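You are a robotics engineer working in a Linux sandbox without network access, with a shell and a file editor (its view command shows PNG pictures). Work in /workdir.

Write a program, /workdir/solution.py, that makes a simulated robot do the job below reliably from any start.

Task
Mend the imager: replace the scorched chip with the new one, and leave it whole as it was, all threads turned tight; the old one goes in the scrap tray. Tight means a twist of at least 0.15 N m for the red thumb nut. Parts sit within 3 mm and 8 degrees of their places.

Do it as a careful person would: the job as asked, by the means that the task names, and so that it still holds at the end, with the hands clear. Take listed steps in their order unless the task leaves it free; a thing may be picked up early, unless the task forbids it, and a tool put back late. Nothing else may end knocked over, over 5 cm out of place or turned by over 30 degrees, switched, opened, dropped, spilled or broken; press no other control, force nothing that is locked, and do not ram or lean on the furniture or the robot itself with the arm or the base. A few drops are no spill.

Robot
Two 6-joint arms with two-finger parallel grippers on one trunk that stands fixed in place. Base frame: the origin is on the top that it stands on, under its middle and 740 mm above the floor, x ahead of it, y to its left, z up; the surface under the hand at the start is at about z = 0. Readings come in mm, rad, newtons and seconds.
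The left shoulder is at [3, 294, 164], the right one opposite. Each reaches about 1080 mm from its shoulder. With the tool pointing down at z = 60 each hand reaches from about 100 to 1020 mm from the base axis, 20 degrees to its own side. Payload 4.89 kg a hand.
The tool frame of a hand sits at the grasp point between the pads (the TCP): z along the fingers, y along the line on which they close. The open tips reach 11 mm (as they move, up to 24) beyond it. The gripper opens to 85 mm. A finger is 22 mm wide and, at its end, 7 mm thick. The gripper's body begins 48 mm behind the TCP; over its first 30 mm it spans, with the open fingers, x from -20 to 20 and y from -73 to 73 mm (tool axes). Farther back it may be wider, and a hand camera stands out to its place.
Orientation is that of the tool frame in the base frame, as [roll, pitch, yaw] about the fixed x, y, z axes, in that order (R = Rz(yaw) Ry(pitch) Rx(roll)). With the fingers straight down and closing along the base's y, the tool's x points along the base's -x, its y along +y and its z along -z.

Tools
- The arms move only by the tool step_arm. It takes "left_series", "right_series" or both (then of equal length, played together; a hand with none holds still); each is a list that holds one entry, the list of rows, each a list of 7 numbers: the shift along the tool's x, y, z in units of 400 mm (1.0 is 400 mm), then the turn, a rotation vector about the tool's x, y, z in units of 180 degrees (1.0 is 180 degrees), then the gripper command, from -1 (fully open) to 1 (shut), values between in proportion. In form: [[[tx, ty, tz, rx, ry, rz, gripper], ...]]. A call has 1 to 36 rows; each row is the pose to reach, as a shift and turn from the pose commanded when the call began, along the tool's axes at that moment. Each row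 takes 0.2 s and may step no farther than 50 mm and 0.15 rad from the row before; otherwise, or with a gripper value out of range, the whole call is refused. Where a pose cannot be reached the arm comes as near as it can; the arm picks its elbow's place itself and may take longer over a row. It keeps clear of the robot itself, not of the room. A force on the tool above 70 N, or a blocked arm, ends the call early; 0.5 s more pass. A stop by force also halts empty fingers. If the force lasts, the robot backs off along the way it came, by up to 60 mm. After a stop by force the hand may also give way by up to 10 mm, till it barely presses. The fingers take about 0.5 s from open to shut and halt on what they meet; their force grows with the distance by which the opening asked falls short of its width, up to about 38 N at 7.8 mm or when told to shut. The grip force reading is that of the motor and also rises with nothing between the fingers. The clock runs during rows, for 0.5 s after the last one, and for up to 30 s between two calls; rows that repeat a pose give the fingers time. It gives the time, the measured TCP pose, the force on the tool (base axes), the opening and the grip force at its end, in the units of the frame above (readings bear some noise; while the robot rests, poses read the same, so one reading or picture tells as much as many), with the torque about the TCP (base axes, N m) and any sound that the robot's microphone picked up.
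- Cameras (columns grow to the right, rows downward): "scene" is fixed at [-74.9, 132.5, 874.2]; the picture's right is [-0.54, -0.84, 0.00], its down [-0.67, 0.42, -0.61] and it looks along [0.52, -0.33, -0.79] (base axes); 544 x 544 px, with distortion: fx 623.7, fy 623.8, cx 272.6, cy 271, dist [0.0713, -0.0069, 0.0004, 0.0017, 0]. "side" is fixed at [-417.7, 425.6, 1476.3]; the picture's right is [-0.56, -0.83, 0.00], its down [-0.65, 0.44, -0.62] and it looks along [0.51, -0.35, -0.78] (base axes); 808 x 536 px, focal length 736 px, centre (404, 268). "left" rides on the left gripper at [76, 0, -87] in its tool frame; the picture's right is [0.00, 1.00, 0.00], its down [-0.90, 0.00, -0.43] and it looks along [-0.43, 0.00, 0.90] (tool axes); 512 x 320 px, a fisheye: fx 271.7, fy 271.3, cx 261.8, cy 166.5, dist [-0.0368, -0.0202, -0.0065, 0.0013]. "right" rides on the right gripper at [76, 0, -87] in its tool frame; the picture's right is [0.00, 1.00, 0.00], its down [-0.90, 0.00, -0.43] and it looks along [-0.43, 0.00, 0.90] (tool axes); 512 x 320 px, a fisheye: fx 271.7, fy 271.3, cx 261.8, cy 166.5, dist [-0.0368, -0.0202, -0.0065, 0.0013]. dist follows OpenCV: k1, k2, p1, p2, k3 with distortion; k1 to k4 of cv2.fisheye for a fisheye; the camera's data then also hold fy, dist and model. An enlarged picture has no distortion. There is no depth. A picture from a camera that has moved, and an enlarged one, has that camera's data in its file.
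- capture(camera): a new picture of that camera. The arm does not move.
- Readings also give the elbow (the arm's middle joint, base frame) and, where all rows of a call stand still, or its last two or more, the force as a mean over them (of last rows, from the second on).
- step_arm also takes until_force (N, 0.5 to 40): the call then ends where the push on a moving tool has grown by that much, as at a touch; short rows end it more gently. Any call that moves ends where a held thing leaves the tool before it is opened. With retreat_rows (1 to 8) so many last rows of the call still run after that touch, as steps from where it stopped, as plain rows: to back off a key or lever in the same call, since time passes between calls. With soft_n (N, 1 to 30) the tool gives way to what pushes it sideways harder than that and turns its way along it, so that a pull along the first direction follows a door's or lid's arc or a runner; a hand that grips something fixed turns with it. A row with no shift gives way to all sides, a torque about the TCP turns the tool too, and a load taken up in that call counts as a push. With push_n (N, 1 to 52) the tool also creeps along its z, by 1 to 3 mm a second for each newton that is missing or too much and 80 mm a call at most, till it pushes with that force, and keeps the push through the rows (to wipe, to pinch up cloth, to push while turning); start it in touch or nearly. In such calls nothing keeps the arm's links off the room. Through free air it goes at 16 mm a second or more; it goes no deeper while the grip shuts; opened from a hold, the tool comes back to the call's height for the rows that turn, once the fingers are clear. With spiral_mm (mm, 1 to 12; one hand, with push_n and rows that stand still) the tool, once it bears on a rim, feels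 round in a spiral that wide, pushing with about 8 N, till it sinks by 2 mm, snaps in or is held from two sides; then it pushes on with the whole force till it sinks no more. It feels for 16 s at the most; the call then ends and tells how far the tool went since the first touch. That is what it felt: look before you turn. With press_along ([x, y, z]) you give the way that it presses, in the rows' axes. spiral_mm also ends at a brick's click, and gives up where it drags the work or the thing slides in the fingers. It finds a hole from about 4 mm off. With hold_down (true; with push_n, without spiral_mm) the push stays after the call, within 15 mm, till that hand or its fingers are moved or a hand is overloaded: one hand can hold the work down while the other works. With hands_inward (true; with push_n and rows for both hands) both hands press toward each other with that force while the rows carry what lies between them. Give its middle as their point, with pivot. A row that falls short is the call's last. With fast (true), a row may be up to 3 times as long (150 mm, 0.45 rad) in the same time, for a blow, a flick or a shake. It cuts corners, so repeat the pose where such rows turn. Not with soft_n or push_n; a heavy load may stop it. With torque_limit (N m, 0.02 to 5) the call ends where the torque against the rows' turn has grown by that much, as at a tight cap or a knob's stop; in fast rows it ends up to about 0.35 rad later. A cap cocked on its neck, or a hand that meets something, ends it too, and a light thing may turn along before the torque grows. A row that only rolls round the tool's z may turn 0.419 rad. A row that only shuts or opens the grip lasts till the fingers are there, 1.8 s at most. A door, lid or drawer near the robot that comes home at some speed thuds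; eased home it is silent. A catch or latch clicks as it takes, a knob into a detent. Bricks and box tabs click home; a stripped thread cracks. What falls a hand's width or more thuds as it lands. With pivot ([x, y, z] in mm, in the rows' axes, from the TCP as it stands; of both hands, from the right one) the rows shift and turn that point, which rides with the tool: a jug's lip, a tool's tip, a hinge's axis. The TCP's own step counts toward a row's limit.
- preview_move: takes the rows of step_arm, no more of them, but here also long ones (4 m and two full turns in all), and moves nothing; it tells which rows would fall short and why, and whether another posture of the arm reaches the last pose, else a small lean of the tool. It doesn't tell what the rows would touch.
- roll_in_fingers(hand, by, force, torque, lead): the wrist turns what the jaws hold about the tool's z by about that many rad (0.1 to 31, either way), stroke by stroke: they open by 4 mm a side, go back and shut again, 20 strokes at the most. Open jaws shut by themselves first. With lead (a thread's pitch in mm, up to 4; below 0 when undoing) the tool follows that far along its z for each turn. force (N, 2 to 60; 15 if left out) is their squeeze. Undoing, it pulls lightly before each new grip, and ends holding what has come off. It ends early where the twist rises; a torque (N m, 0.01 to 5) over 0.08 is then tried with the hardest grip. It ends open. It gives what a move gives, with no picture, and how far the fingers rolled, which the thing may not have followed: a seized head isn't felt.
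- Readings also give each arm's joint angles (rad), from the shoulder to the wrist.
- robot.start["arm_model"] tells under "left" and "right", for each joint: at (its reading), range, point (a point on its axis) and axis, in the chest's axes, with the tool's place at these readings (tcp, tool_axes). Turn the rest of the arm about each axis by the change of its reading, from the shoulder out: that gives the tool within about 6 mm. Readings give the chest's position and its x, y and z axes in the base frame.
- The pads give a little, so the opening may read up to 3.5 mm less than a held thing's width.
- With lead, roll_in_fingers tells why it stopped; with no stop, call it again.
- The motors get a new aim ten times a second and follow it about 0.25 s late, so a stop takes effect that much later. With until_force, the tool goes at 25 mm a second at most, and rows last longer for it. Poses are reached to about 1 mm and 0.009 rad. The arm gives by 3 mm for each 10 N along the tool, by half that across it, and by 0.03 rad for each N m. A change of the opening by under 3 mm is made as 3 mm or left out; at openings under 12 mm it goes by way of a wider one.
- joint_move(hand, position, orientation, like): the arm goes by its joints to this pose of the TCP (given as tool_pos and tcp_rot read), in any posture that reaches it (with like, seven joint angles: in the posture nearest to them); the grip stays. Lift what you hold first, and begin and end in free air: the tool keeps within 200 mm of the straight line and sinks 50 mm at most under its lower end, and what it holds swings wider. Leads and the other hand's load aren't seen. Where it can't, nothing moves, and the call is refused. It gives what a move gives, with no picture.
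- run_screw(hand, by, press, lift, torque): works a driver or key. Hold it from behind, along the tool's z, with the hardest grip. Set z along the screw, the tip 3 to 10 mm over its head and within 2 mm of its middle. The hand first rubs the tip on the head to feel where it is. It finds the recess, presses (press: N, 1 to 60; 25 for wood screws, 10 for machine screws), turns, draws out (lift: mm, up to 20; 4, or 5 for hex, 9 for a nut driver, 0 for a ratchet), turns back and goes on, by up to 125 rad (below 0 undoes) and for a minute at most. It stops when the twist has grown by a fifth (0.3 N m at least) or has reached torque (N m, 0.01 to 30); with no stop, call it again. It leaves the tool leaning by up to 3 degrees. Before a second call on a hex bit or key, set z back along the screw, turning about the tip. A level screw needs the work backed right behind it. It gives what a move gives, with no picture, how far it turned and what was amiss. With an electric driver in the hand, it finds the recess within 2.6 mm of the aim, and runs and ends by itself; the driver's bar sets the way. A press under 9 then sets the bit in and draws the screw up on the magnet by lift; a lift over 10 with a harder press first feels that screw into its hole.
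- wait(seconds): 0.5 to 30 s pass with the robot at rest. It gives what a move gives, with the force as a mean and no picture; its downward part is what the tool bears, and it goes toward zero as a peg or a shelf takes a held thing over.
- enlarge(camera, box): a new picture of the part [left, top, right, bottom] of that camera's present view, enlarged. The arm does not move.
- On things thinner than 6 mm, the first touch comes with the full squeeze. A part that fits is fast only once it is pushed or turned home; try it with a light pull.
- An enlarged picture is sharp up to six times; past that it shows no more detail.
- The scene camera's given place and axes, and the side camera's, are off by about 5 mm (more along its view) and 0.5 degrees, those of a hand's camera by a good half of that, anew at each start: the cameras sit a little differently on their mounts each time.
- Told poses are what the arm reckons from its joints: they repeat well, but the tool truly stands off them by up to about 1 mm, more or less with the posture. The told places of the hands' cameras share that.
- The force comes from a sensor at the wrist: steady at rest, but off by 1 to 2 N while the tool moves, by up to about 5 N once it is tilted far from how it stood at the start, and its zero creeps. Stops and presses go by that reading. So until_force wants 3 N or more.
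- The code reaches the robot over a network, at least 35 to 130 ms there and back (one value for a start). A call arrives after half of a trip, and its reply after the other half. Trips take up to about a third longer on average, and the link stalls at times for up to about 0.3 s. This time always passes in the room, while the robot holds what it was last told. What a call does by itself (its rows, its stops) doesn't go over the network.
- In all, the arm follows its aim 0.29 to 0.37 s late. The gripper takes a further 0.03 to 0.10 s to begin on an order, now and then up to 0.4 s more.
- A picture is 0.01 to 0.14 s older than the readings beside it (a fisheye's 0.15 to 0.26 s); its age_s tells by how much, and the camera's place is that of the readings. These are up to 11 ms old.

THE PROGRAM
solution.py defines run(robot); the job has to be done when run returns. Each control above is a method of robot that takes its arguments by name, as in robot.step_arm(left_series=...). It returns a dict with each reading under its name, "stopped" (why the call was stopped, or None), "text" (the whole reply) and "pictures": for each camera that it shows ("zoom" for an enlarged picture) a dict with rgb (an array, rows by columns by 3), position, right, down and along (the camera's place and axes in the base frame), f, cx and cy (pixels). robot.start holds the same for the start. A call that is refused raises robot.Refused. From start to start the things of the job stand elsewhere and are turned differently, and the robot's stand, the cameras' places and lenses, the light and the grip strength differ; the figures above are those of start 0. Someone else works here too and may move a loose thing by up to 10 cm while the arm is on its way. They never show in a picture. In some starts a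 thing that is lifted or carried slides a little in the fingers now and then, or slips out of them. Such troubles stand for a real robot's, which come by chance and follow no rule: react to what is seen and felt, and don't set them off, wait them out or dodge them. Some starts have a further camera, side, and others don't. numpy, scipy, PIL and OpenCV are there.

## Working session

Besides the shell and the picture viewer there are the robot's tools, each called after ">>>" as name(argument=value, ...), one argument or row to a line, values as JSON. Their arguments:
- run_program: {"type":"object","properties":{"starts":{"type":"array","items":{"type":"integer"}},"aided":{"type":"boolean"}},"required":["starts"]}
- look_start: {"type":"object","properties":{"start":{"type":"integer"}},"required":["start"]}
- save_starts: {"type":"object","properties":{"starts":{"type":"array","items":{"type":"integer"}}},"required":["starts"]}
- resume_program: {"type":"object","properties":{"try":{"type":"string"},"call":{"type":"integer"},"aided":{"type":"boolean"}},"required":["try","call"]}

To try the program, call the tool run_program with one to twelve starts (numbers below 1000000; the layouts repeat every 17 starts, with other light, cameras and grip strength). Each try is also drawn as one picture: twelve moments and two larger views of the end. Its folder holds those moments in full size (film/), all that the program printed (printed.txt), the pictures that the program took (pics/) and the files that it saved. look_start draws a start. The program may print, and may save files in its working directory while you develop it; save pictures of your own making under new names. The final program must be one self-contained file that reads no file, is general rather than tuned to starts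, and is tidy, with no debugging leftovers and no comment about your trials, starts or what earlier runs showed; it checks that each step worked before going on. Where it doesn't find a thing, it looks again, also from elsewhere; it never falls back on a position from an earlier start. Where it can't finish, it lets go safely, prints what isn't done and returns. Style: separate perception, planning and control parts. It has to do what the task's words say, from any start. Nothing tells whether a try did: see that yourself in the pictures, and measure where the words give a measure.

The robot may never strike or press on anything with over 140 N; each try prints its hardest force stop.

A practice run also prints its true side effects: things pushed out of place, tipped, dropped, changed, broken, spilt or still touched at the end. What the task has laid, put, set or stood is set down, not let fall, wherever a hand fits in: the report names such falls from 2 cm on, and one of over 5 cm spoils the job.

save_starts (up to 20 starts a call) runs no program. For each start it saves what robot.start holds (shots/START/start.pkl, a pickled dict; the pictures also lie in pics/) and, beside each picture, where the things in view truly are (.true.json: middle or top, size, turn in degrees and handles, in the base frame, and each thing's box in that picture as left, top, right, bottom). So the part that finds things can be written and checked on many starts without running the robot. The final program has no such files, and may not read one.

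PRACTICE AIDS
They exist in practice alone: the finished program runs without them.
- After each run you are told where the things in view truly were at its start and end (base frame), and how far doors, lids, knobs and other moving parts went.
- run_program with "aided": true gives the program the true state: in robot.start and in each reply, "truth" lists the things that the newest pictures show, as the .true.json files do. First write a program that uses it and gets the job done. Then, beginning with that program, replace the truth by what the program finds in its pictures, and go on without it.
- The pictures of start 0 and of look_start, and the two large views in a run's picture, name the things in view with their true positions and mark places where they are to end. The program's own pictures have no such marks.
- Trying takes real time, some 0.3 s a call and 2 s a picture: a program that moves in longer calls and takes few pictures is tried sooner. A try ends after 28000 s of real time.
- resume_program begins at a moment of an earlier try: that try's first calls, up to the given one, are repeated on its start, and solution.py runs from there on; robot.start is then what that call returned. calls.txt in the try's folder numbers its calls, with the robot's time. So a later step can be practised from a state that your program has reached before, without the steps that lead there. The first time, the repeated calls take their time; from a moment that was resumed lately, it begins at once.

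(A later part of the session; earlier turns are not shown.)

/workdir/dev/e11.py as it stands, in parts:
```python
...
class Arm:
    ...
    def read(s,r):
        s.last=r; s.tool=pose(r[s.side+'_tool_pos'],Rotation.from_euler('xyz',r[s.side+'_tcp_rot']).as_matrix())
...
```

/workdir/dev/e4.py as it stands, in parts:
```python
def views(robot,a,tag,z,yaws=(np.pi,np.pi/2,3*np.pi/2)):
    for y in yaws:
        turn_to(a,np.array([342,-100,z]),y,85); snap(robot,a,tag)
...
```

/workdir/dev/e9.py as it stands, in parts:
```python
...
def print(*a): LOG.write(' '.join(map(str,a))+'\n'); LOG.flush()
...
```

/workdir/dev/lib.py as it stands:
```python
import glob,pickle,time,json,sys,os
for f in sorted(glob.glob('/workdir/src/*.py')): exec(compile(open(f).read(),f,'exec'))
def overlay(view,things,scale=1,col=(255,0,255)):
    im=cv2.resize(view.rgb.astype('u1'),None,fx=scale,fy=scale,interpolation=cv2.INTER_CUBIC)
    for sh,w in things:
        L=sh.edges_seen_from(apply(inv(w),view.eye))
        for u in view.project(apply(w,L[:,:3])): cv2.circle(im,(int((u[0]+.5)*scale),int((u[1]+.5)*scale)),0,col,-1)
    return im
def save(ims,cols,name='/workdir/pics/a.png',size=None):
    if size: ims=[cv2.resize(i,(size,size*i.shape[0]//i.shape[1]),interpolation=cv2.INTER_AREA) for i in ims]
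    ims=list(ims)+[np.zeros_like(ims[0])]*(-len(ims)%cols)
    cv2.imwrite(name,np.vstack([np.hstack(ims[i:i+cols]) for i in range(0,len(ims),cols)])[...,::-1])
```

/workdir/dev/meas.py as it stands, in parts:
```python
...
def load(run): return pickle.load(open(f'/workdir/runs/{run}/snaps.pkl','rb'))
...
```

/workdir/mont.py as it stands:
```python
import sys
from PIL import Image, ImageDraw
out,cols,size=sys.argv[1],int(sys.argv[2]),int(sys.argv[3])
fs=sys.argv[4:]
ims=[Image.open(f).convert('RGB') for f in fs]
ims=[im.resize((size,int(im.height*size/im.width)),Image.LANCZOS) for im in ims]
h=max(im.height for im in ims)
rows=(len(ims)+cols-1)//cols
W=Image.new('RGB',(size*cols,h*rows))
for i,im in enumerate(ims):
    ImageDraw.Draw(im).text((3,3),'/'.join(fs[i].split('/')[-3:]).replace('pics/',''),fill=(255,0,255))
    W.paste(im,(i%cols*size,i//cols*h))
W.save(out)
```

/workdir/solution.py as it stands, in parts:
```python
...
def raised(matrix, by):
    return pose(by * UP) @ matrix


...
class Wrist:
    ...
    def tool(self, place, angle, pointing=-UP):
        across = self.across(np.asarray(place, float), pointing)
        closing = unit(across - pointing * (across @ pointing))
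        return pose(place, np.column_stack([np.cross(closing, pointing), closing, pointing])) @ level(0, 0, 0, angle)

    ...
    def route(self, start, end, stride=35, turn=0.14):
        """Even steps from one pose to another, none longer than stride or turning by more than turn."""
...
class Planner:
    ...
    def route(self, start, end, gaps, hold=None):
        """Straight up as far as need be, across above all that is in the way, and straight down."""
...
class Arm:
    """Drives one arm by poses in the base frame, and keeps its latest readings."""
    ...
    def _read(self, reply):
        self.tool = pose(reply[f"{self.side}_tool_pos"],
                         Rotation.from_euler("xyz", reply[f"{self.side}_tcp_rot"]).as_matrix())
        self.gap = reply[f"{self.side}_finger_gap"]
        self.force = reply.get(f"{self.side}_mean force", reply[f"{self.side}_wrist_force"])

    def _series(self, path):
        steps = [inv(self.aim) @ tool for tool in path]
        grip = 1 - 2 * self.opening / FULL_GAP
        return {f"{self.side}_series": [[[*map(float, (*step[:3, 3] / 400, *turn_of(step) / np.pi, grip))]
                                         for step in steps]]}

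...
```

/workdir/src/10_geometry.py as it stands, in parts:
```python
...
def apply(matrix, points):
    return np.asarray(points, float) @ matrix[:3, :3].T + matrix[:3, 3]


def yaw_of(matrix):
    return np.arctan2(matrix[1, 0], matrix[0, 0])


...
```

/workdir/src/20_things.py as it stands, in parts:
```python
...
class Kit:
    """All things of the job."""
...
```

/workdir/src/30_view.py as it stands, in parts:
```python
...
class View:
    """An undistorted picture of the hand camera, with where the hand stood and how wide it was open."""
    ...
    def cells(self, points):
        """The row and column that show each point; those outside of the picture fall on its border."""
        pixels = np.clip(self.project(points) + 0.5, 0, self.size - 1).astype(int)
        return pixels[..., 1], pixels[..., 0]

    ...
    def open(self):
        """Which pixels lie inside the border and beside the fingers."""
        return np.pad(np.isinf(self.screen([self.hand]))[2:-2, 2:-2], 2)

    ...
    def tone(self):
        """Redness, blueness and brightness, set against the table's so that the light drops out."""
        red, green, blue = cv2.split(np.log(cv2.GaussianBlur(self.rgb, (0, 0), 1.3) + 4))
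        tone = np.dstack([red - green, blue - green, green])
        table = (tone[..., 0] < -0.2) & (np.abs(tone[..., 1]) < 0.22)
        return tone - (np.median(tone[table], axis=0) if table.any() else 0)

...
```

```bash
            except Mishap as mishap:
                print(f"{nut.name}: {mishap}; trying again")
        raise Failure("a thumb nut does not come tight on the cooler")

    def withdraw(self):
        """Set down what is still held, and lift the hand clear."""
        if self.hand.hold:
            hold = self.hand.hold
            try:
                self.hand.put(self.planner.choose_target(hold, self.planner.targets_on_table(hold.part)))
            except Mishap:
                self.arm.feel(raised(self.arm.aim, -self.arm.aim[2, 3]), 6)
                self.hand.let_go(hold.grip)
        self.arm.move(raised(self.arm.aim, max(0, 220 - self.arm.aim[2, 3])))


def run(robot):
    job = Job(robot)
    steps = job.steps()
    try:
        while steps:
            _, step, things = steps[0]
            step(*things)
            steps.pop(0)
        print("The imager is mended.")
    except (Failure, Mishap, robot.Refused) as trouble:
        print(f"Stopped: {trouble}. Not done: {'; '.join(name for name, _, _ in steps)}.")
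    try:
        job.withdraw()
    except (Mishap, robot.Refused) as trouble:
        print(f"The hand could not be drawn clear: {trouble}")
E
cat > dev/wrap.py <<'E'


# ---- development wrapper ----
import pickle as _pk, time as _tm, traceback as _tb
_LOG = open('log.txt', 'w'); _S = dict(clock=0, truth=[], depth=0, n=0, calls=0); _V = []
def _log(*a): _LOG.write(f"{_S['clock']:6.1f} " + ' ' * _S['depth'] + ' '.join(map(str, a)) + '\n'); _LOG.flush()
def _p(m): return f"[{m[0,3]:.1f} {m[1,3]:.1f} {m[2,3]:.1f} yaw {np.degrees(yaw_of(m)):.0f} tilt {np.degrees(np.arccos(np.clip(abs(m[2,2]),0,1))):.1f}{'v' if m[2,2]<0 else ''}]"
_NAMES = {'thumb nut': 'red thumb nut', 'cooler': 'finned chip cooler', 'driver board': 'chip driver board'}
def _truth(thing, where):
    c = apply(where, thing.shape.centre)
    T = [t for t in _S['truth'] if t['name'] == _NAMES.get(thing.name, thing.name) and 'centre' in t]
    if not T: return ''
    t = min(T, key=lambda t: norm(c - t['centre']))
    return f"err {(c - t['centre']).round(1)} T yaw {t['yaw']} tilt {t['tilt']}"
class _Proxy:
    def __init__(s, r): s._r = r; s.start = r.start; s.Refused = r.Refused
    def __getattr__(s, n):
        def call(**k):
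            if _HOOK: _HOOK(s._r, n, k)
            r = getattr(s._r, n)(**k); _S['calls'] += 1
            _S['clock'] = r.get('clock', _S['clock'])
            if n == 'enlarge': _S['truth'] = r.get('truth') or []
            if n == 'preview_move' and 'every row is in reach' not in r: _log('preview no')
            if n == 'roll_in_fingers': _log('roll', [l for l in r['text'].split('\n') if 'roll' in l or 'twist' in l], r['right_torque'])
            if n == 'step_arm' and (r['stopped'] or 'heard' in r['text'] or 'push_n' in k):
                _log('#', _S['calls'], 'STOP', (r['stopped'] or '')[:70], r['right_tool_pos'], 'gap', r['right_finger_gap'], 'F', r['right_wrist_force'], r.get('heard', ''))
            return r
        return call
def _trace(owner, name, before=None, after=None):
    f = getattr(owner, name) if isinstance(owner, type) else owner[name]
    def g(*a, **k):
        if before: _log(name, before(*a, **k))
        _S['depth'] += 1; t0 = _tm.process_time()
        try: r = f(*a, **k)
        except (Mishap, Failure) as e: _log(name, '!!', e); raise
        finally: _S['depth'] -= 1
        if after: _log(name, '->', after(r, *a, **k), f"cpu {_tm.process_time()-t0:.1f}" if _tm.process_time()-t0 > 3 else '')
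        return r
    setattr(owner, name, g) if isinstance(owner, type) else owner.__setitem__(name, g)
_look = Scout.look
def _look2(s, box):
    pic = s.arm.robot.enlarge(camera=s.arm.side, box=box)["pictures"]["zoom"]
    v = View(pic, s.arm.tool, s.arm.gap, s.mount); v.n = len(_V)
    _V.append(dict(pic={k: x for k, x in pic.items() if k != 'rgb'}, tool=s.arm.tool, gap=s.arm.gap, mount=s.mount, truth=_S['truth'], call=_S['calls'], poses=[t.pose for t in s.kit.all]))
    cv2.imwrite(f'w{v.n:03d}.png', pic['rgb'][..., ::-1]); _pk.dump(_V, open('views.pkl', 'wb'))
    return v
Scout.look = _look2
_G = globals()
for _n in ('take_off', 'scrap', 'refit', 'fasten'): _trace(Job, _n, before=lambda s, p: f"{p.name} call {_S['calls']}")
_trace(Scout, 'examine', after=lambda r, s, t, g: f"{t.name} w{len(_V)-1} " + (f"{_p(r.pose)} m {r.merit:.2f} {_truth(t, r.pose)}" if r else f'None {_p(g)} {_truth(t, g)}'))
_trace(_G, 'search', after=lambda r, v, t, *a: f"{t.name} w{[x.n for x in v]} " + ' '.join(f"{_p(x.pose)} {x.merit:.2f}" for x in r[:1]))
_trace(_G, 'find_in_hand', after=lambda r, v, p, e, *a: f"w{v.n} m {r.merit:.2f} d {(inv(v.hand[1]) @ r.pose @ pose(a[0]) - inv(v.hand[1]) @ e @ pose(a[0]))[:3, 3].round(1)} {turn_of(inv(v.hand[1]) @ r.pose @ inv(e) @ v.hand[1]).round(3)} {_truth(p, r.pose)}")
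_trace(_G, 'calibrate', after=lambda r, *a: f"{r[0][:3, 3].round(1)} {turn_of(r[0]).round(4)} {_p(r[1])}")
_trace(Planner, 'choose_grasp', after=lambda h, s, p, *a: f"{h.grip.pinch} turn {h.grip.turn:.1f} tool {_p(h.tool_for(p.pose))} q7 {s.wrist.angle(h.tool_for(p.pose)):.1f}")
_trace(Planner, 'choose_target', after=lambda t, s, h, *a: f"{_p(t.pose)} {t.in_imager} tool {_p(h.tool_for(t.pose))}")
_trace(Arm, 'pull', after=lambda r, s, *a: f"{r:.1f} z {s.tool[2, 3]}")
_trace(Hand, 'fit', after=lambda r, s, a, t: f"{(s.arm.tool - t)[:3, 3].round(1)} {difference(s.arm.tool, t)[1]:.3f} F {s.arm.force}")
for _n in ('pick', 'put', 'unscrew', 'screw_down'): _trace(Hand, _n)
_HOOK = None
_run = run
def run(robot):
    try: _run(_Proxy(robot))
    except Exception: _log(_tb.format_exc()); print(_tb.format_exc()[-600:])
    _log('END', _tm.process_time())
E
cat > build.sh <<'E'
#!/bin/bash
# build.sh [extra dev files]: concatenate the sources into solution.py
cd /workdir; cat src/*.py "$@" > solution.py; python3 -m pyflakes solution.py 2>/dev/null; python3 -c "import ast;ast.parse(open('solution.py').read())"; wc -l solution.py
E
chmod +x build.sh; ./build.sh dev/wrap.py; python3 dev/t_survey.py 2 4 7| cut -d'|' -f1,3-
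```

```text
1561 solution.py
2 [-0.6  0.1] 0.0 -0.0 0.74 2.9 | [(-1, 0, -1, 0, 0, 0.87), (-19, 18, -1, 0, 0, 0.49)] 3.0 | [(-2, 0, 0, 0, 13, 0.8), (38, 136, 6, 12, 80, 0.72)] 1.9 | 
4 [-0.3  1.3] 0.3 0.0 0.7 2.9 | [(1, 1, -1, 0, 0, 0.82), (11, 28, -1, 0, 0, 0.46)] 2.8 | [(0, 1, -1, 0, 3, 0.79), (129, 19, 3, 28, 166, 0.58)] 2.1 | 
7 [-0.3 -0.3] 0.2 0.0 0.7 2.6 | [(0, 0, -1, 0, 0, 0.83), (-27, 17, -1, 0, 0, 0.43)] 3.0 | [(0, -2, -1, 1, 11, 0.75), (-76, 227, 15, -9, 74, 0.8)] 1.8 | 
```

>>> run_program(
  starts=[0],
  aided=true,
)

```text
start 0: the program ran to its end; ended at 517 s after 262 calls; force stops 1, the hardest at 94 N; side effects: none; picture: runs/013_start0/film.png
truly, at the start (base frame, mm): new chip middle [271.0, -152.0, 9.0], turned 52.0 degrees; chip driver board middle [342.0, -100.0, 76.0], turned -90.0 degrees; backing plate middle [342.0, -100.0, 76.0], turned -90.0 degrees; finned chip cooler middle [342.0, -100.0, 90.0], turned -90.0 degrees; red thumb nut middle [342.0, -63.0, 101.0], turned -90.0 degrees; red thumb nut middle [342.0, -137.0, 101.0], turned -90.0 degrees; scrap tray top [400.0, -335.0, 4.0], turned -90.0 degrees; imager leaflet middle [643.0, -51.0, 133.0], turned -82.0 degrees; scrap tray middle [400.0, -335.0, 13.0], turned -90.0 degrees; chip carrier middle [275.0, -315.0, 6.0], turned -90.0 degrees
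truly, at the end (base frame, mm): new chip middle [271.0, -152.0, 9.0], turned 52.0 degrees; contact frame middle [436.0, 50.0, 4.0], turned -90.0 degrees; chip driver board middle [229.0, 68.0, 7.0], turned -90.0 degrees; backing plate middle [178.0, -102.0, 4.0], turned -90.0 degrees; finned chip cooler middle [341.0, 64.0, 10.0], turned -90.0 degrees; red thumb nut middle [242.0, -34.0, 16.0], turned -24.0 degrees; red thumb nut middle [441.0, -150.0, 16.0], turned -54.0 degrees; scorched chip middle [399.0, -336.0, 9.0], turned 180.0 degrees; scrap tray top [400.0, -335.0, 4.0], turned -90.0 degrees; chip carrier middle [275.0, -315.0, 6.0], turned -90.0 degrees; scrap tray middle [400.0, -335.0, 13.0], turned -90.0 degrees; imager leaflet middle [643.0, -51.0, 133.0], turned -82.0 degrees
backing plate: the arm was stopped on its way: stopped in row 21 (right hand): the force on the tool passed its limit at 94 N (the readings are from after the stop); the commanded pose is now the measured one; trying again
Stopped: there is no way to take hold of the new chip where it lies. Not done: fit the new chip; fit the contact frame; fit the driver board; fit the backing plate; fit the cooler; fit the thumb nut; fit the thumb nut; turn the thumb nut tight; turn the thumb nut tight.
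```

```bash
cd /workdir; cut -c1-170 runs/013_start0/log.txt
```

```text
  24.1 search -> imager w[0, 1, 2, 3] [344.2 -104.0 0.0 yaw -90 tilt 0.0] 0.53 
  24.1 calibrate -> [ 0.3  1.5 -0.4] [-0.0025  0.0067  0.0016] [342.6 -102.9 0.0 yaw -90 tilt 0.0] 
  45.5 calibrate -> [2.9 1.7 1.2] [-0.001  0.002 -0.003] [341.9 -101.3 0.0 yaw -90 tilt 0.0] 
  45.5 search -> scrap tray w[0, 1, 2, 3, 4, 5, 6, 7] [399.4 -337.0 -0.0 yaw -90 tilt 0.0] 0.79 cpu 4.7
  55.3 examine -> scrap tray w8 [399.7 -336.8 0.0 yaw -90 tilt 0.0] m 0.79 err [-0.3 -1.8 -0.5] T yaw -90.0 tilt 0 
  55.3 search -> new chip w[0, 1, 2, 3, 4, 5, 6, 7] [272.1 -153.4 3.4 yaw 52 tilt 10.8] 0.78 cpu 3.6
  66.8  search -> new chip w[9, 10] [270.5 -152.8 13.0 yaw -128 tilt 9.6v] 0.77 
  66.8 examine -> new chip w10 [270.5 -152.8 13.0 yaw -128 tilt 9.6v] m 0.77 err [ 0.3 -0.8 -0.9] T yaw 52.0 tilt 10 
  66.8 take_off thumb nut call 26
  70.3  examine -> thumb nut w11 [341.8 -138.8 85.0 yaw -90 tilt 1.8] m 0.81 err [ 0.  -1.4 -0. ] T yaw -90.0 tilt 0 
 142.2   pull -> 5.6 z 134.8 
 157.5   pull -> 7.7 z 134.9 
 172.2   pull -> 0.6 z 137.9 
 174.1  choose_target -> [442.0 -150.0 0.0 yaw -150 tilt 0.0] False tool [442.0 -150.0 45.6 yaw -150 tilt 0.0v] 
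 179.4   find_in_hand -> w12 m 0.64 d [-0.4 -0.2  1. ] [ 0.004  0.004 -0.   ] err [ 0.9 -0.1 -0. ] T yaw -54.0 tilt 0 
 192.2  examine -> thumb nut w14 [440.8 -150.9 0.0 yaw -150 tilt 0.0] m 0.88 err [-0.2 -0.9  0. ] T yaw -54.0 tilt 0 
 192.2 take_off thumb nut call 87
 195.0  examine -> thumb nut w15 [341.9 -63.4 85.1 yaw -90 tilt 1.2] m 0.86 err [ 0.1 -0.7  0.1] T yaw -90.0 tilt 0 
 264.5   pull -> 5.2 z 134.8 
 279.2   pull -> 7.0 z 135.5 
 294.5   pull -> 0.2 z 139.0 
 296.4  choose_target -> [242.0 -34.0 0.0 yaw -120 tilt 0.0] False tool [242.0 -34.0 45.6 yaw -120 tilt 0.0v] 
 301.1   find_in_hand -> w16 m 0.64 d [ 0.3 -0.   1.2] [ 0.    -0.002  0.   ] err [ 1.   0.1 -0.2] T yaw -24.0 tilt 0 
 309.5  examine -> thumb nut w17 [241.9 -34.4 -0.0 yaw -120 tilt 0.0] m 0.86 err [-0.1 -0.4 -0. ] T yaw -24.0 tilt 0 
 309.5 take_off cooler call 146
 316.4  examine -> cooler w19 [342.7 -100.5 80.6 yaw -90 tilt 0.4] m 0.84 err [-0.3 -1.5  0.6] T yaw -90.0 tilt 0 
 316.4  choose_grasp -> (0, 0, 12) turn 0.0 tool [341.9 -101.3 108.9 yaw -90 tilt 0.0v] q7 -1.0 
 327.1   find_in_hand -> w20 m 0.90 d [-1.3  0.2  1. ] [ 0.003  0.004 -0.005] err [-0.  -0.6 -0.3] T yaw -90.0 tilt 0 
 330.1  choose_target -> [342.0 64.0 0.0 yaw -90 tilt 0.0] False tool [342.2 62.6 30.0 yaw -90 tilt 0.3v] 
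 333.6   find_in_hand -> w21 m 0.92 d [-0.3 -0.2 -0.4] [ 0.    -0.002  0.   ] err [-0.1  0.4 -0.5] T yaw -90.0 tilt 0 
 342.9  examine -> cooler w23 [341.6 63.1 -0.0 yaw -90 tilt 0.0] m 0.86 err [ 0.6 -0.9 -0. ] T yaw -90.0 tilt 0 
 342.9 take_off backing plate call 167
 345.3   search -> backing plate w[24, 25]  
 352.2   search -> backing plate w[24, 25, 26] [359.7 -57.1 66.6 yaw -7 tilt 50.2] 0.66 
 352.2  examine -> backing plate w26 [359.7 -57.1 66.6 yaw -7 tilt 50.2] m 0.66 err [16.8 39.9 -6.9] T yaw -90.0 tilt 0 
 352.2  choose_grasp -> (44, 0, 5) turn 3.1 tool [400.4 -85.0 78.2 yaw -173 tilt 56.1v] q7 -0.1 
 359.1   # 175 STOP stopped in row 21 (right hand): the force on the tool passed its limit [383.3, -80.5, 107.9] gap 38.8 F [4.9, -1.4, 3.6] 
 359.1   pick !! the arm was stopped on its way: stopped in row 21 (right hand): the force on the tool passed its limit at 94 N (the readings are from after the stop); th
 367.1   search -> backing plate w[27, 28] [342.3 -101.3 73.3 yaw -91 tilt 1.7] 0.81 
 367.1  examine -> backing plate w28 [342.3 -101.3 73.3 yaw -91 tilt 1.7] m 0.81 err [ 0.2 -1.2  1.3] T yaw -91.0 tilt 0 
 367.1  choose_grasp -> (-44, 0, 5) turn 0.0 tool [341.9 -57.0 100.4 yaw -91 tilt 1.7v] q7 -0.9 
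 375.8   find_in_hand -> w29 m 0.87 d [-0.4 -0.1  1.6] [-0.001  0.009 -0.002] err [ 0.1 -0.5  0. ] T yaw -90.0 tilt 0 
 379.0  choose_target -> [178.0 -102.0 0.0 yaw -90 tilt 0.0] False tool [178.0 -58.6 29.1 yaw -90 tilt 0.5v] 
 382.2   find_in_hand -> w30 m 0.83 d [-0.1  0.3 -0.3] [-0.001 -0.004  0.   ] err [-0.2 -0.4 -0.1] T yaw -90.0 tilt 1 
 395.3  examine -> backing plate w32 [178.4 -102.9 -0.0 yaw -90 tilt 0.0] m 0.86 err [ 0.4 -0.9 -0. ] T yaw -90.0 tilt 0 
 395.3 take_off driver board call 196
 398.4  examine -> driver board w33 [341.7 -101.7 70.3 yaw -90 tilt 0.2] m 0.90 err [-0.3 -0.7 -0.2] T yaw -90.0 tilt 0 
 398.4  choose_grasp -> (0, 0, 7) turn 0.0 tool [341.9 -101.3 92.5 yaw -90 tilt 0.0v] q7 -1.0 
 408.9   find_in_hand -> w34 m 0.88 d [ 0.1  0.2 -0.2] [-0.003  0.003  0.006] err [-0.2  0.1 -0.1] T yaw -90.0 tilt 0 
 412.0  choose_target -> [230.0 68.0 0.0 yaw -90 tilt 0.0] False tool [230.2 68.1 22.3 yaw -90 tilt 0.2v] 
 415.5   find_in_hand -> w35 m 0.88 d [-0.2 -0.2  0.2] [ 0.001  0.001 -0.001] err [0.5 0.2 0.2] T yaw -90.0 tilt 0 
 424.0  examine -> driver board w36 [229.6 67.5 -0.0 yaw -90 tilt 0.0] m 0.84 err [ 0.6 -0.5 -0.5] T yaw -90.0 tilt 0 
 424.0 take_off contact frame call 213
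 431.7  examine -> contact frame w38 [341.4 -101.5 61.9 yaw -90 tilt 1.0] m 0.80 err [ 0.5 -1.5 -0.1] T yaw -90.0 tilt 0 
 431.7  choose_grasp -> (0, 0, 5) turn 0.0 tool [341.9 -101.3 86.9 yaw -90 tilt 0.0v] q7 -1.0 
 442.2   find_in_hand -> w39 m 0.84 d [-0.5  0.3  1.2] [0.    0.004 0.002] err [ 0.2 -0.5 -0.7] T yaw -90.0 tilt 0 
 445.8  choose_target -> [436.0 50.0 0.0 yaw -90 tilt 0.0] False tool [436.3 49.4 26.1 yaw -90 tilt 0.2v] 
 449.3   find_in_hand -> w40 m 0.94 d [ 0.1  0.1 -0.1] [ 0.001 -0.    -0.   ] err [ 0.2  0.1 -0.8] T yaw -90.0 tilt 0 
 462.1  examine -> contact frame w42 [436.4 49.3 -0.0 yaw -90 tilt 0.0] m 0.95 err [ 0.4 -0.7 -0. ] T yaw -90.0 tilt 0 
 462.1 scrap scorched chip call 234
 472.1  examine -> scrap tray w44 [399.1 -336.3 -0.0 yaw -90 tilt 0.0] m 0.82 err [-0.9 -1.3 -0.5] T yaw -90.0 tilt 0 
 475.8  examine -> scorched chip w45 [342.2 -101.2 51.8 yaw -90 tilt 0.4] m 0.68 err [ 0.2 -1.2 -0.2] T yaw -90.0 tilt 0 
 475.8  choose_grasp -> (0, 0, 6) turn 0.0 tool [341.9 -101.3 78.8 yaw -90 tilt 0.0v] q7 -1.0 
 483.8   find_in_hand -> w46 m 0.57 d [-0.3  0.2  0.2] [-0.     0.017  0.001] err [ 0.2 -1.  -0.2] T yaw -90.0 tilt 0 
 487.7  choose_target -> [399.1 -336.3 4.0 yaw 180 tilt 0.0] False tool [398.4 -336.5 31.0 yaw -180 tilt 1.0v] 
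 491.6   find_in_hand -> w47 m 0.54 d [-1.3 -0.2  1.6] [ 0.    -0.021  0.002] err [ 0.9 -0.5 -2.1] T yaw -180.0 tilt 1 
 504.5  examine -> scorched chip w49 [398.5 -337.2 4.0 yaw 180 tilt 0.0] m 0.61 err [-0.5 -1.2 -0. ] T yaw 180.0 tilt 0 
 504.5 refit new chip call 257
 512.5   search -> new chip w[50, 51] [272.8 -153.2 4.0 yaw 53 tilt 12.4] 0.77 
 512.5  examine -> new chip w51 [270.7 -152.8 13.7 yaw -127 tilt 12.5v] m 0.82 err [ 0.8 -1.  -0.2] T yaw 52.0 tilt 10 
 512.5   choose_grasp !! there is no way to take hold of the new chip where it lies
 512.5  refit !! there is no way to take hold of the new chip where it lies
 516.5 END 34.891223036
```

```bash
cd /workdir; cat >> dev/lib.py <<'E'
class Run:
    def __init__(s,name):
        s.dir=glob.glob(f'/workdir/runs/{name}')[0]; s.V=pickle.load(open(s.dir+'/views.pkl','rb'))
    def view(s,n):
        d=s.V[n]; v=View({**d['pic'],'rgb':cv2.imread(f'{s.dir}/w{n:03d}.png')[...,::-1]},d['tool'],d['gap'],d['mount']); v.n=n; v.truth={t['name']:t for t in d['truth'] if 'centre' in t}; return v
    def kit(s,n):
        k=Kit()
        for t,p in zip(k.all,s.V[n]['poses']): t.pose=p
        return k
def P(m): return f"[{m[0,3]:.1f} {m[1,3]:.1f} {m[2,3]:.1f} yaw {np.degrees(yaw_of(m)):.0f} tilt {np.degrees(np.arccos(np.clip(m[2,2],-1,1))):.1f}]"
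E
cat > /tmp/t.py <<'E'
exec(open('/workdir/dev/lib.py').read())
r=Run('013_start0'); ims=[]
for n,name in ((24,'plate'),(25,'plate'),(27,'plate'),(50,'new_chip'),(45,'old_chip'),(46,'old_chip'),(12,None),(20,'cooler')):
    v=r.view(n); k=r.kit(n)
    if name and n not in (46,20):
        t=getattr(k,name); print(n,np.median(v.tone[v.cells(apply(t.pose,t.skin))],0).round(2))
    ims.append(v.rgb.astype('u1'))
save(ims,4)
E
python3 /tmp/t.py; tail -n +100 runs/013_start0/calls.txt | head -12 | cut -c1-150
```

```text
24 [ 0.41 -0.03  0.4 ]
25 [ 0.41 -0.03  0.4 ]
27 [ 0.   -0.01 -0.38]
50 [ 0.46 -0.24  0.37]
45 [ 0.64 -0.25 -0.82]
100 222.0 s step_arm
101 223.4 s step_arm
102 224.7 s step_arm
103 228.2 s step_arm
104 229.9 s step_arm
105 233.2 s step_arm
106 234.6 s step_arm
107 235.9 s step_arm
108 239.5 s step_arm
109 240.8 s step_arm
110 244.3 s step_arm
111 245.6 s step_arm
```

View /workdir/pics/a.png

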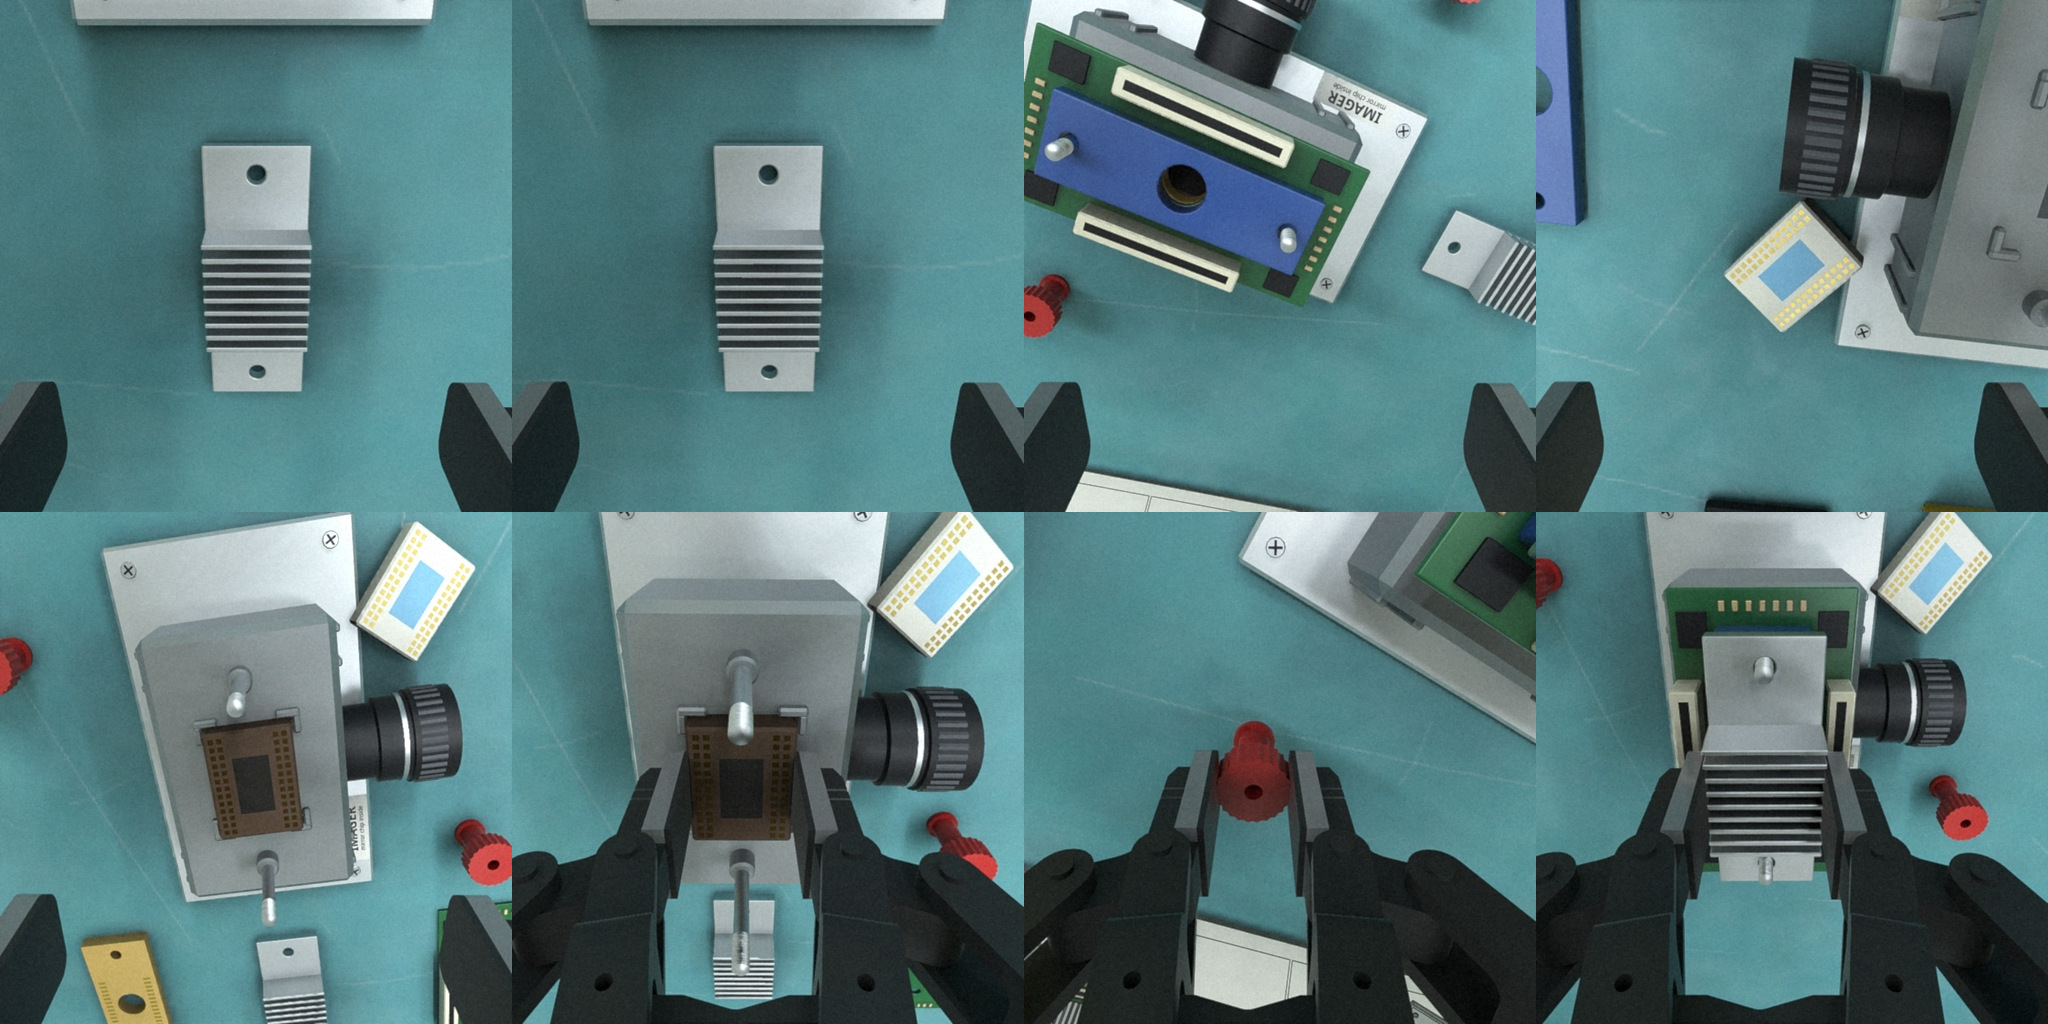

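```bash
cd /workdir; cat > /tmp/t.py <<'E'
exec(open('/workdir/dev/lib.py').read())
r=Run('013_start0')
for n in range(21,29): print(n,r.V[n]['call'],P(r.V[n]['tool']),r.V[n]['pic']['position'],r.V[n]['pic'].get('age_s'),P(r.kit(n).plate.pose))
E
python3 /tmp/t.py; sed -n 163,176p runs/013_start0/calls.txt; ls runs/013_start0/pics | sed -n '46,56p'
```

```text
21 159 [341.9 62.8 50.1 yaw -90 tilt 179.8] [343.2 -13.7 136.4] 0.254 [341.9 -101.3 72.0 yaw -90 tilt 0.0]
22 165 [342.2 62.9 88.8 yaw -90 tilt 179.6] [342.9 -14.1 174.5] 0.246 [341.9 -101.3 72.0 yaw -90 tilt 0.0]
23 167 [342.3 62.9 88.7 yaw -90 tilt 179.6] [342.9 -14.1 174.4] 0.24 [341.9 -101.3 72.0 yaw -90 tilt 0.0]
24 169 [342.3 62.9 88.7 yaw -90 tilt 179.6] [342.9 -14.1 174.4] 0.223 [341.9 -101.3 72.0 yaw -90 tilt 0.0]
25 171 [342.3 62.9 88.7 yaw -90 tilt 179.6] [342.9 -14.1 174.4] 0.247 [341.9 -101.3 72.0 yaw -90 tilt 0.0]
26 173 [309.1 -6.8 132.0 yaw 52 tilt 179.7] [355.9  53.9 218.2] 0.236 [341.9 -101.3 72.0 yaw -90 tilt 0.0]
27 177 [358.6 -60.3 167.2 yaw -157 tilt 179.4] [288.4 -92.  253.2] 0.256 [359.7 -57.1 66.6 yaw -7 tilt 50.2]
28 179 [359.2 -60.3 168.5 yaw -38 tilt 179.8] [ 420.2 -106.3  254.1] 0.244 [359.7 -57.1 66.6 yaw -7 tilt 50.2]
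163 340.6 s step_arm
164 341.8 s step_arm
165 341.9 s enlarge
166 342.9 s step_arm
167 343.0 s enlarge
168 344.2 s step_arm
169 344.3 s enlarge
170 345.3 s step_arm
171 345.4 s enlarge
172 352.2 s step_arm
173 352.3 s enlarge
174 354.1 s preview_move
175 359.1 s step_arm
176 362.8 s step_arm
180_zoom.png
182_zoom.json
182_zoom.png
188_zoom.json
188_zoom.png
192_zoom.json
192_zoom.png
199_zoom.json
199_zoom.png
201_zoom.json
201_zoom.png
```

```bash
cd /workdir; cat src/*.py > solution.py; cat >> solution.py <<'E'

def run(robot):
    a=Arm(robot,'right'); print(robot.start['left_tool_pos'], robot.start['right_tool_pos'], a.wrist.length, a.wrist.offset)
    for goal in (raised(a.aim,90), a.wrist.tool((342,-101,176),1.0)):
        path=a.wrist.route(a.aim,goal)+[goal]*2
        r=robot.step_arm(**a._series(path)); a._read(r); a.aim=a.tool
        print(len(path), r['stopped'], [l for l in r['text'].split('\n') if not l.startswith(('left_','chest','right_f','right_t','right_e'))], r['right_tool_pos'])
E
python3 mont.py pics/a.png 2 800 shots/1/pics/*side.png shots/5/pics/*side.png shots/10/pics/*side.png shots/14/pics/*side.png shots/4/pics/*side.png shots/7/pics/*side.png 2>&1 | tail -1; ls shots/*/pics/*side.png | wc -l
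```

```text
17
```

>>> resume_program(
  try="013_start0",
  call=163,
)

```text
start 0: the program ran to its end; ended at 346 s after 2 calls; force stops 0; side effects: none; picture: runs/014_start0/film.png
truly, at the start (base frame, mm): new chip middle [271.0, -152.0, 9.0], turned 52.0 degrees; chip driver board middle [342.0, -100.0, 76.0], turned -90.0 degrees; backing plate middle [342.0, -100.0, 76.0], turned -90.0 degrees; finned chip cooler middle [342.0, -100.0, 90.0], turned -90.0 degrees; red thumb nut middle [342.0, -63.0, 101.0], turned -90.0 degrees; red thumb nut middle [342.0, -137.0, 101.0], turned -90.0 degrees; scrap tray top [400.0, -335.0, 4.0], turned -90.0 degrees; imager leaflet middle [643.0, -51.0, 133.0], turned -82.0 degrees; scrap tray middle [400.0, -335.0, 13.0], turned -90.0 degrees; chip carrier middle [275.0, -315.0, 6.0], turned -90.0 degrees
truly, at the end (base frame, mm): new chip middle [271.0, -152.0, 9.0], turned 52.0 degrees; contact frame middle [342.0, -100.0, 66.0], turned -90.0 degrees; chip driver board middle [343.0, -100.0, 77.0], turned -90.0 degrees; backing plate middle [343.0, -100.0, 76.0], turned -90.0 degrees; finned chip cooler middle [341.0, 64.0, 10.0], turned -90.0 degrees; red thumb nut middle [242.0, -34.0, 16.0], turned -24.0 degrees; red thumb nut middle [441.0, -150.0, 16.0], turned -54.0 degrees; scorched chip middle [342.0, -100.0, 57.0], turned -90.0 degrees; scrap tray top [400.0, -335.0, 4.0], turned -90.0 degrees; chip carrier middle [275.0, -315.0, 6.0], turned -90.0 degrees; scrap tray middle [400.0, -335.0, 13.0], turned -90.0 degrees; imager leaflet middle [643.0, -51.0, 133.0], turned -82.0 degrees
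[373.6, 129.8, 399.8] [341.8, 62.1, 68.9] 242.1 133.84716
5 None ['clock: 342.2', 'right_wrist_force: [0.2, -0.8, -0.8]', 'right_joint angles: [0.798, 0.307, 0.0, 1.916, 2.229, 1.567, -0.768]', 'right hand out of reach, approached as far as the arm can: row 1 (row 1: the arm would meet the other arm; short by 10.0 mm and 0.0 rad)', "right joints allow a turn about the tool's z of: [3.84, -2.269]"] [341.7, 61.8, 89.3]
17 None ['clock: 346.3', 'right_wrist_force: [0.0, -0.6, -0.7]', 'right_mean force: [0.0, -0.71, -0.62]', 'right_joint angles: [0.522, -0.12, 0.0, 2.133, 2.012, 1.564, 0.998]', "right joints allow a turn about the tool's z of: [1.92, -4.014]"] [341.9, -101.2, 176.2]
```

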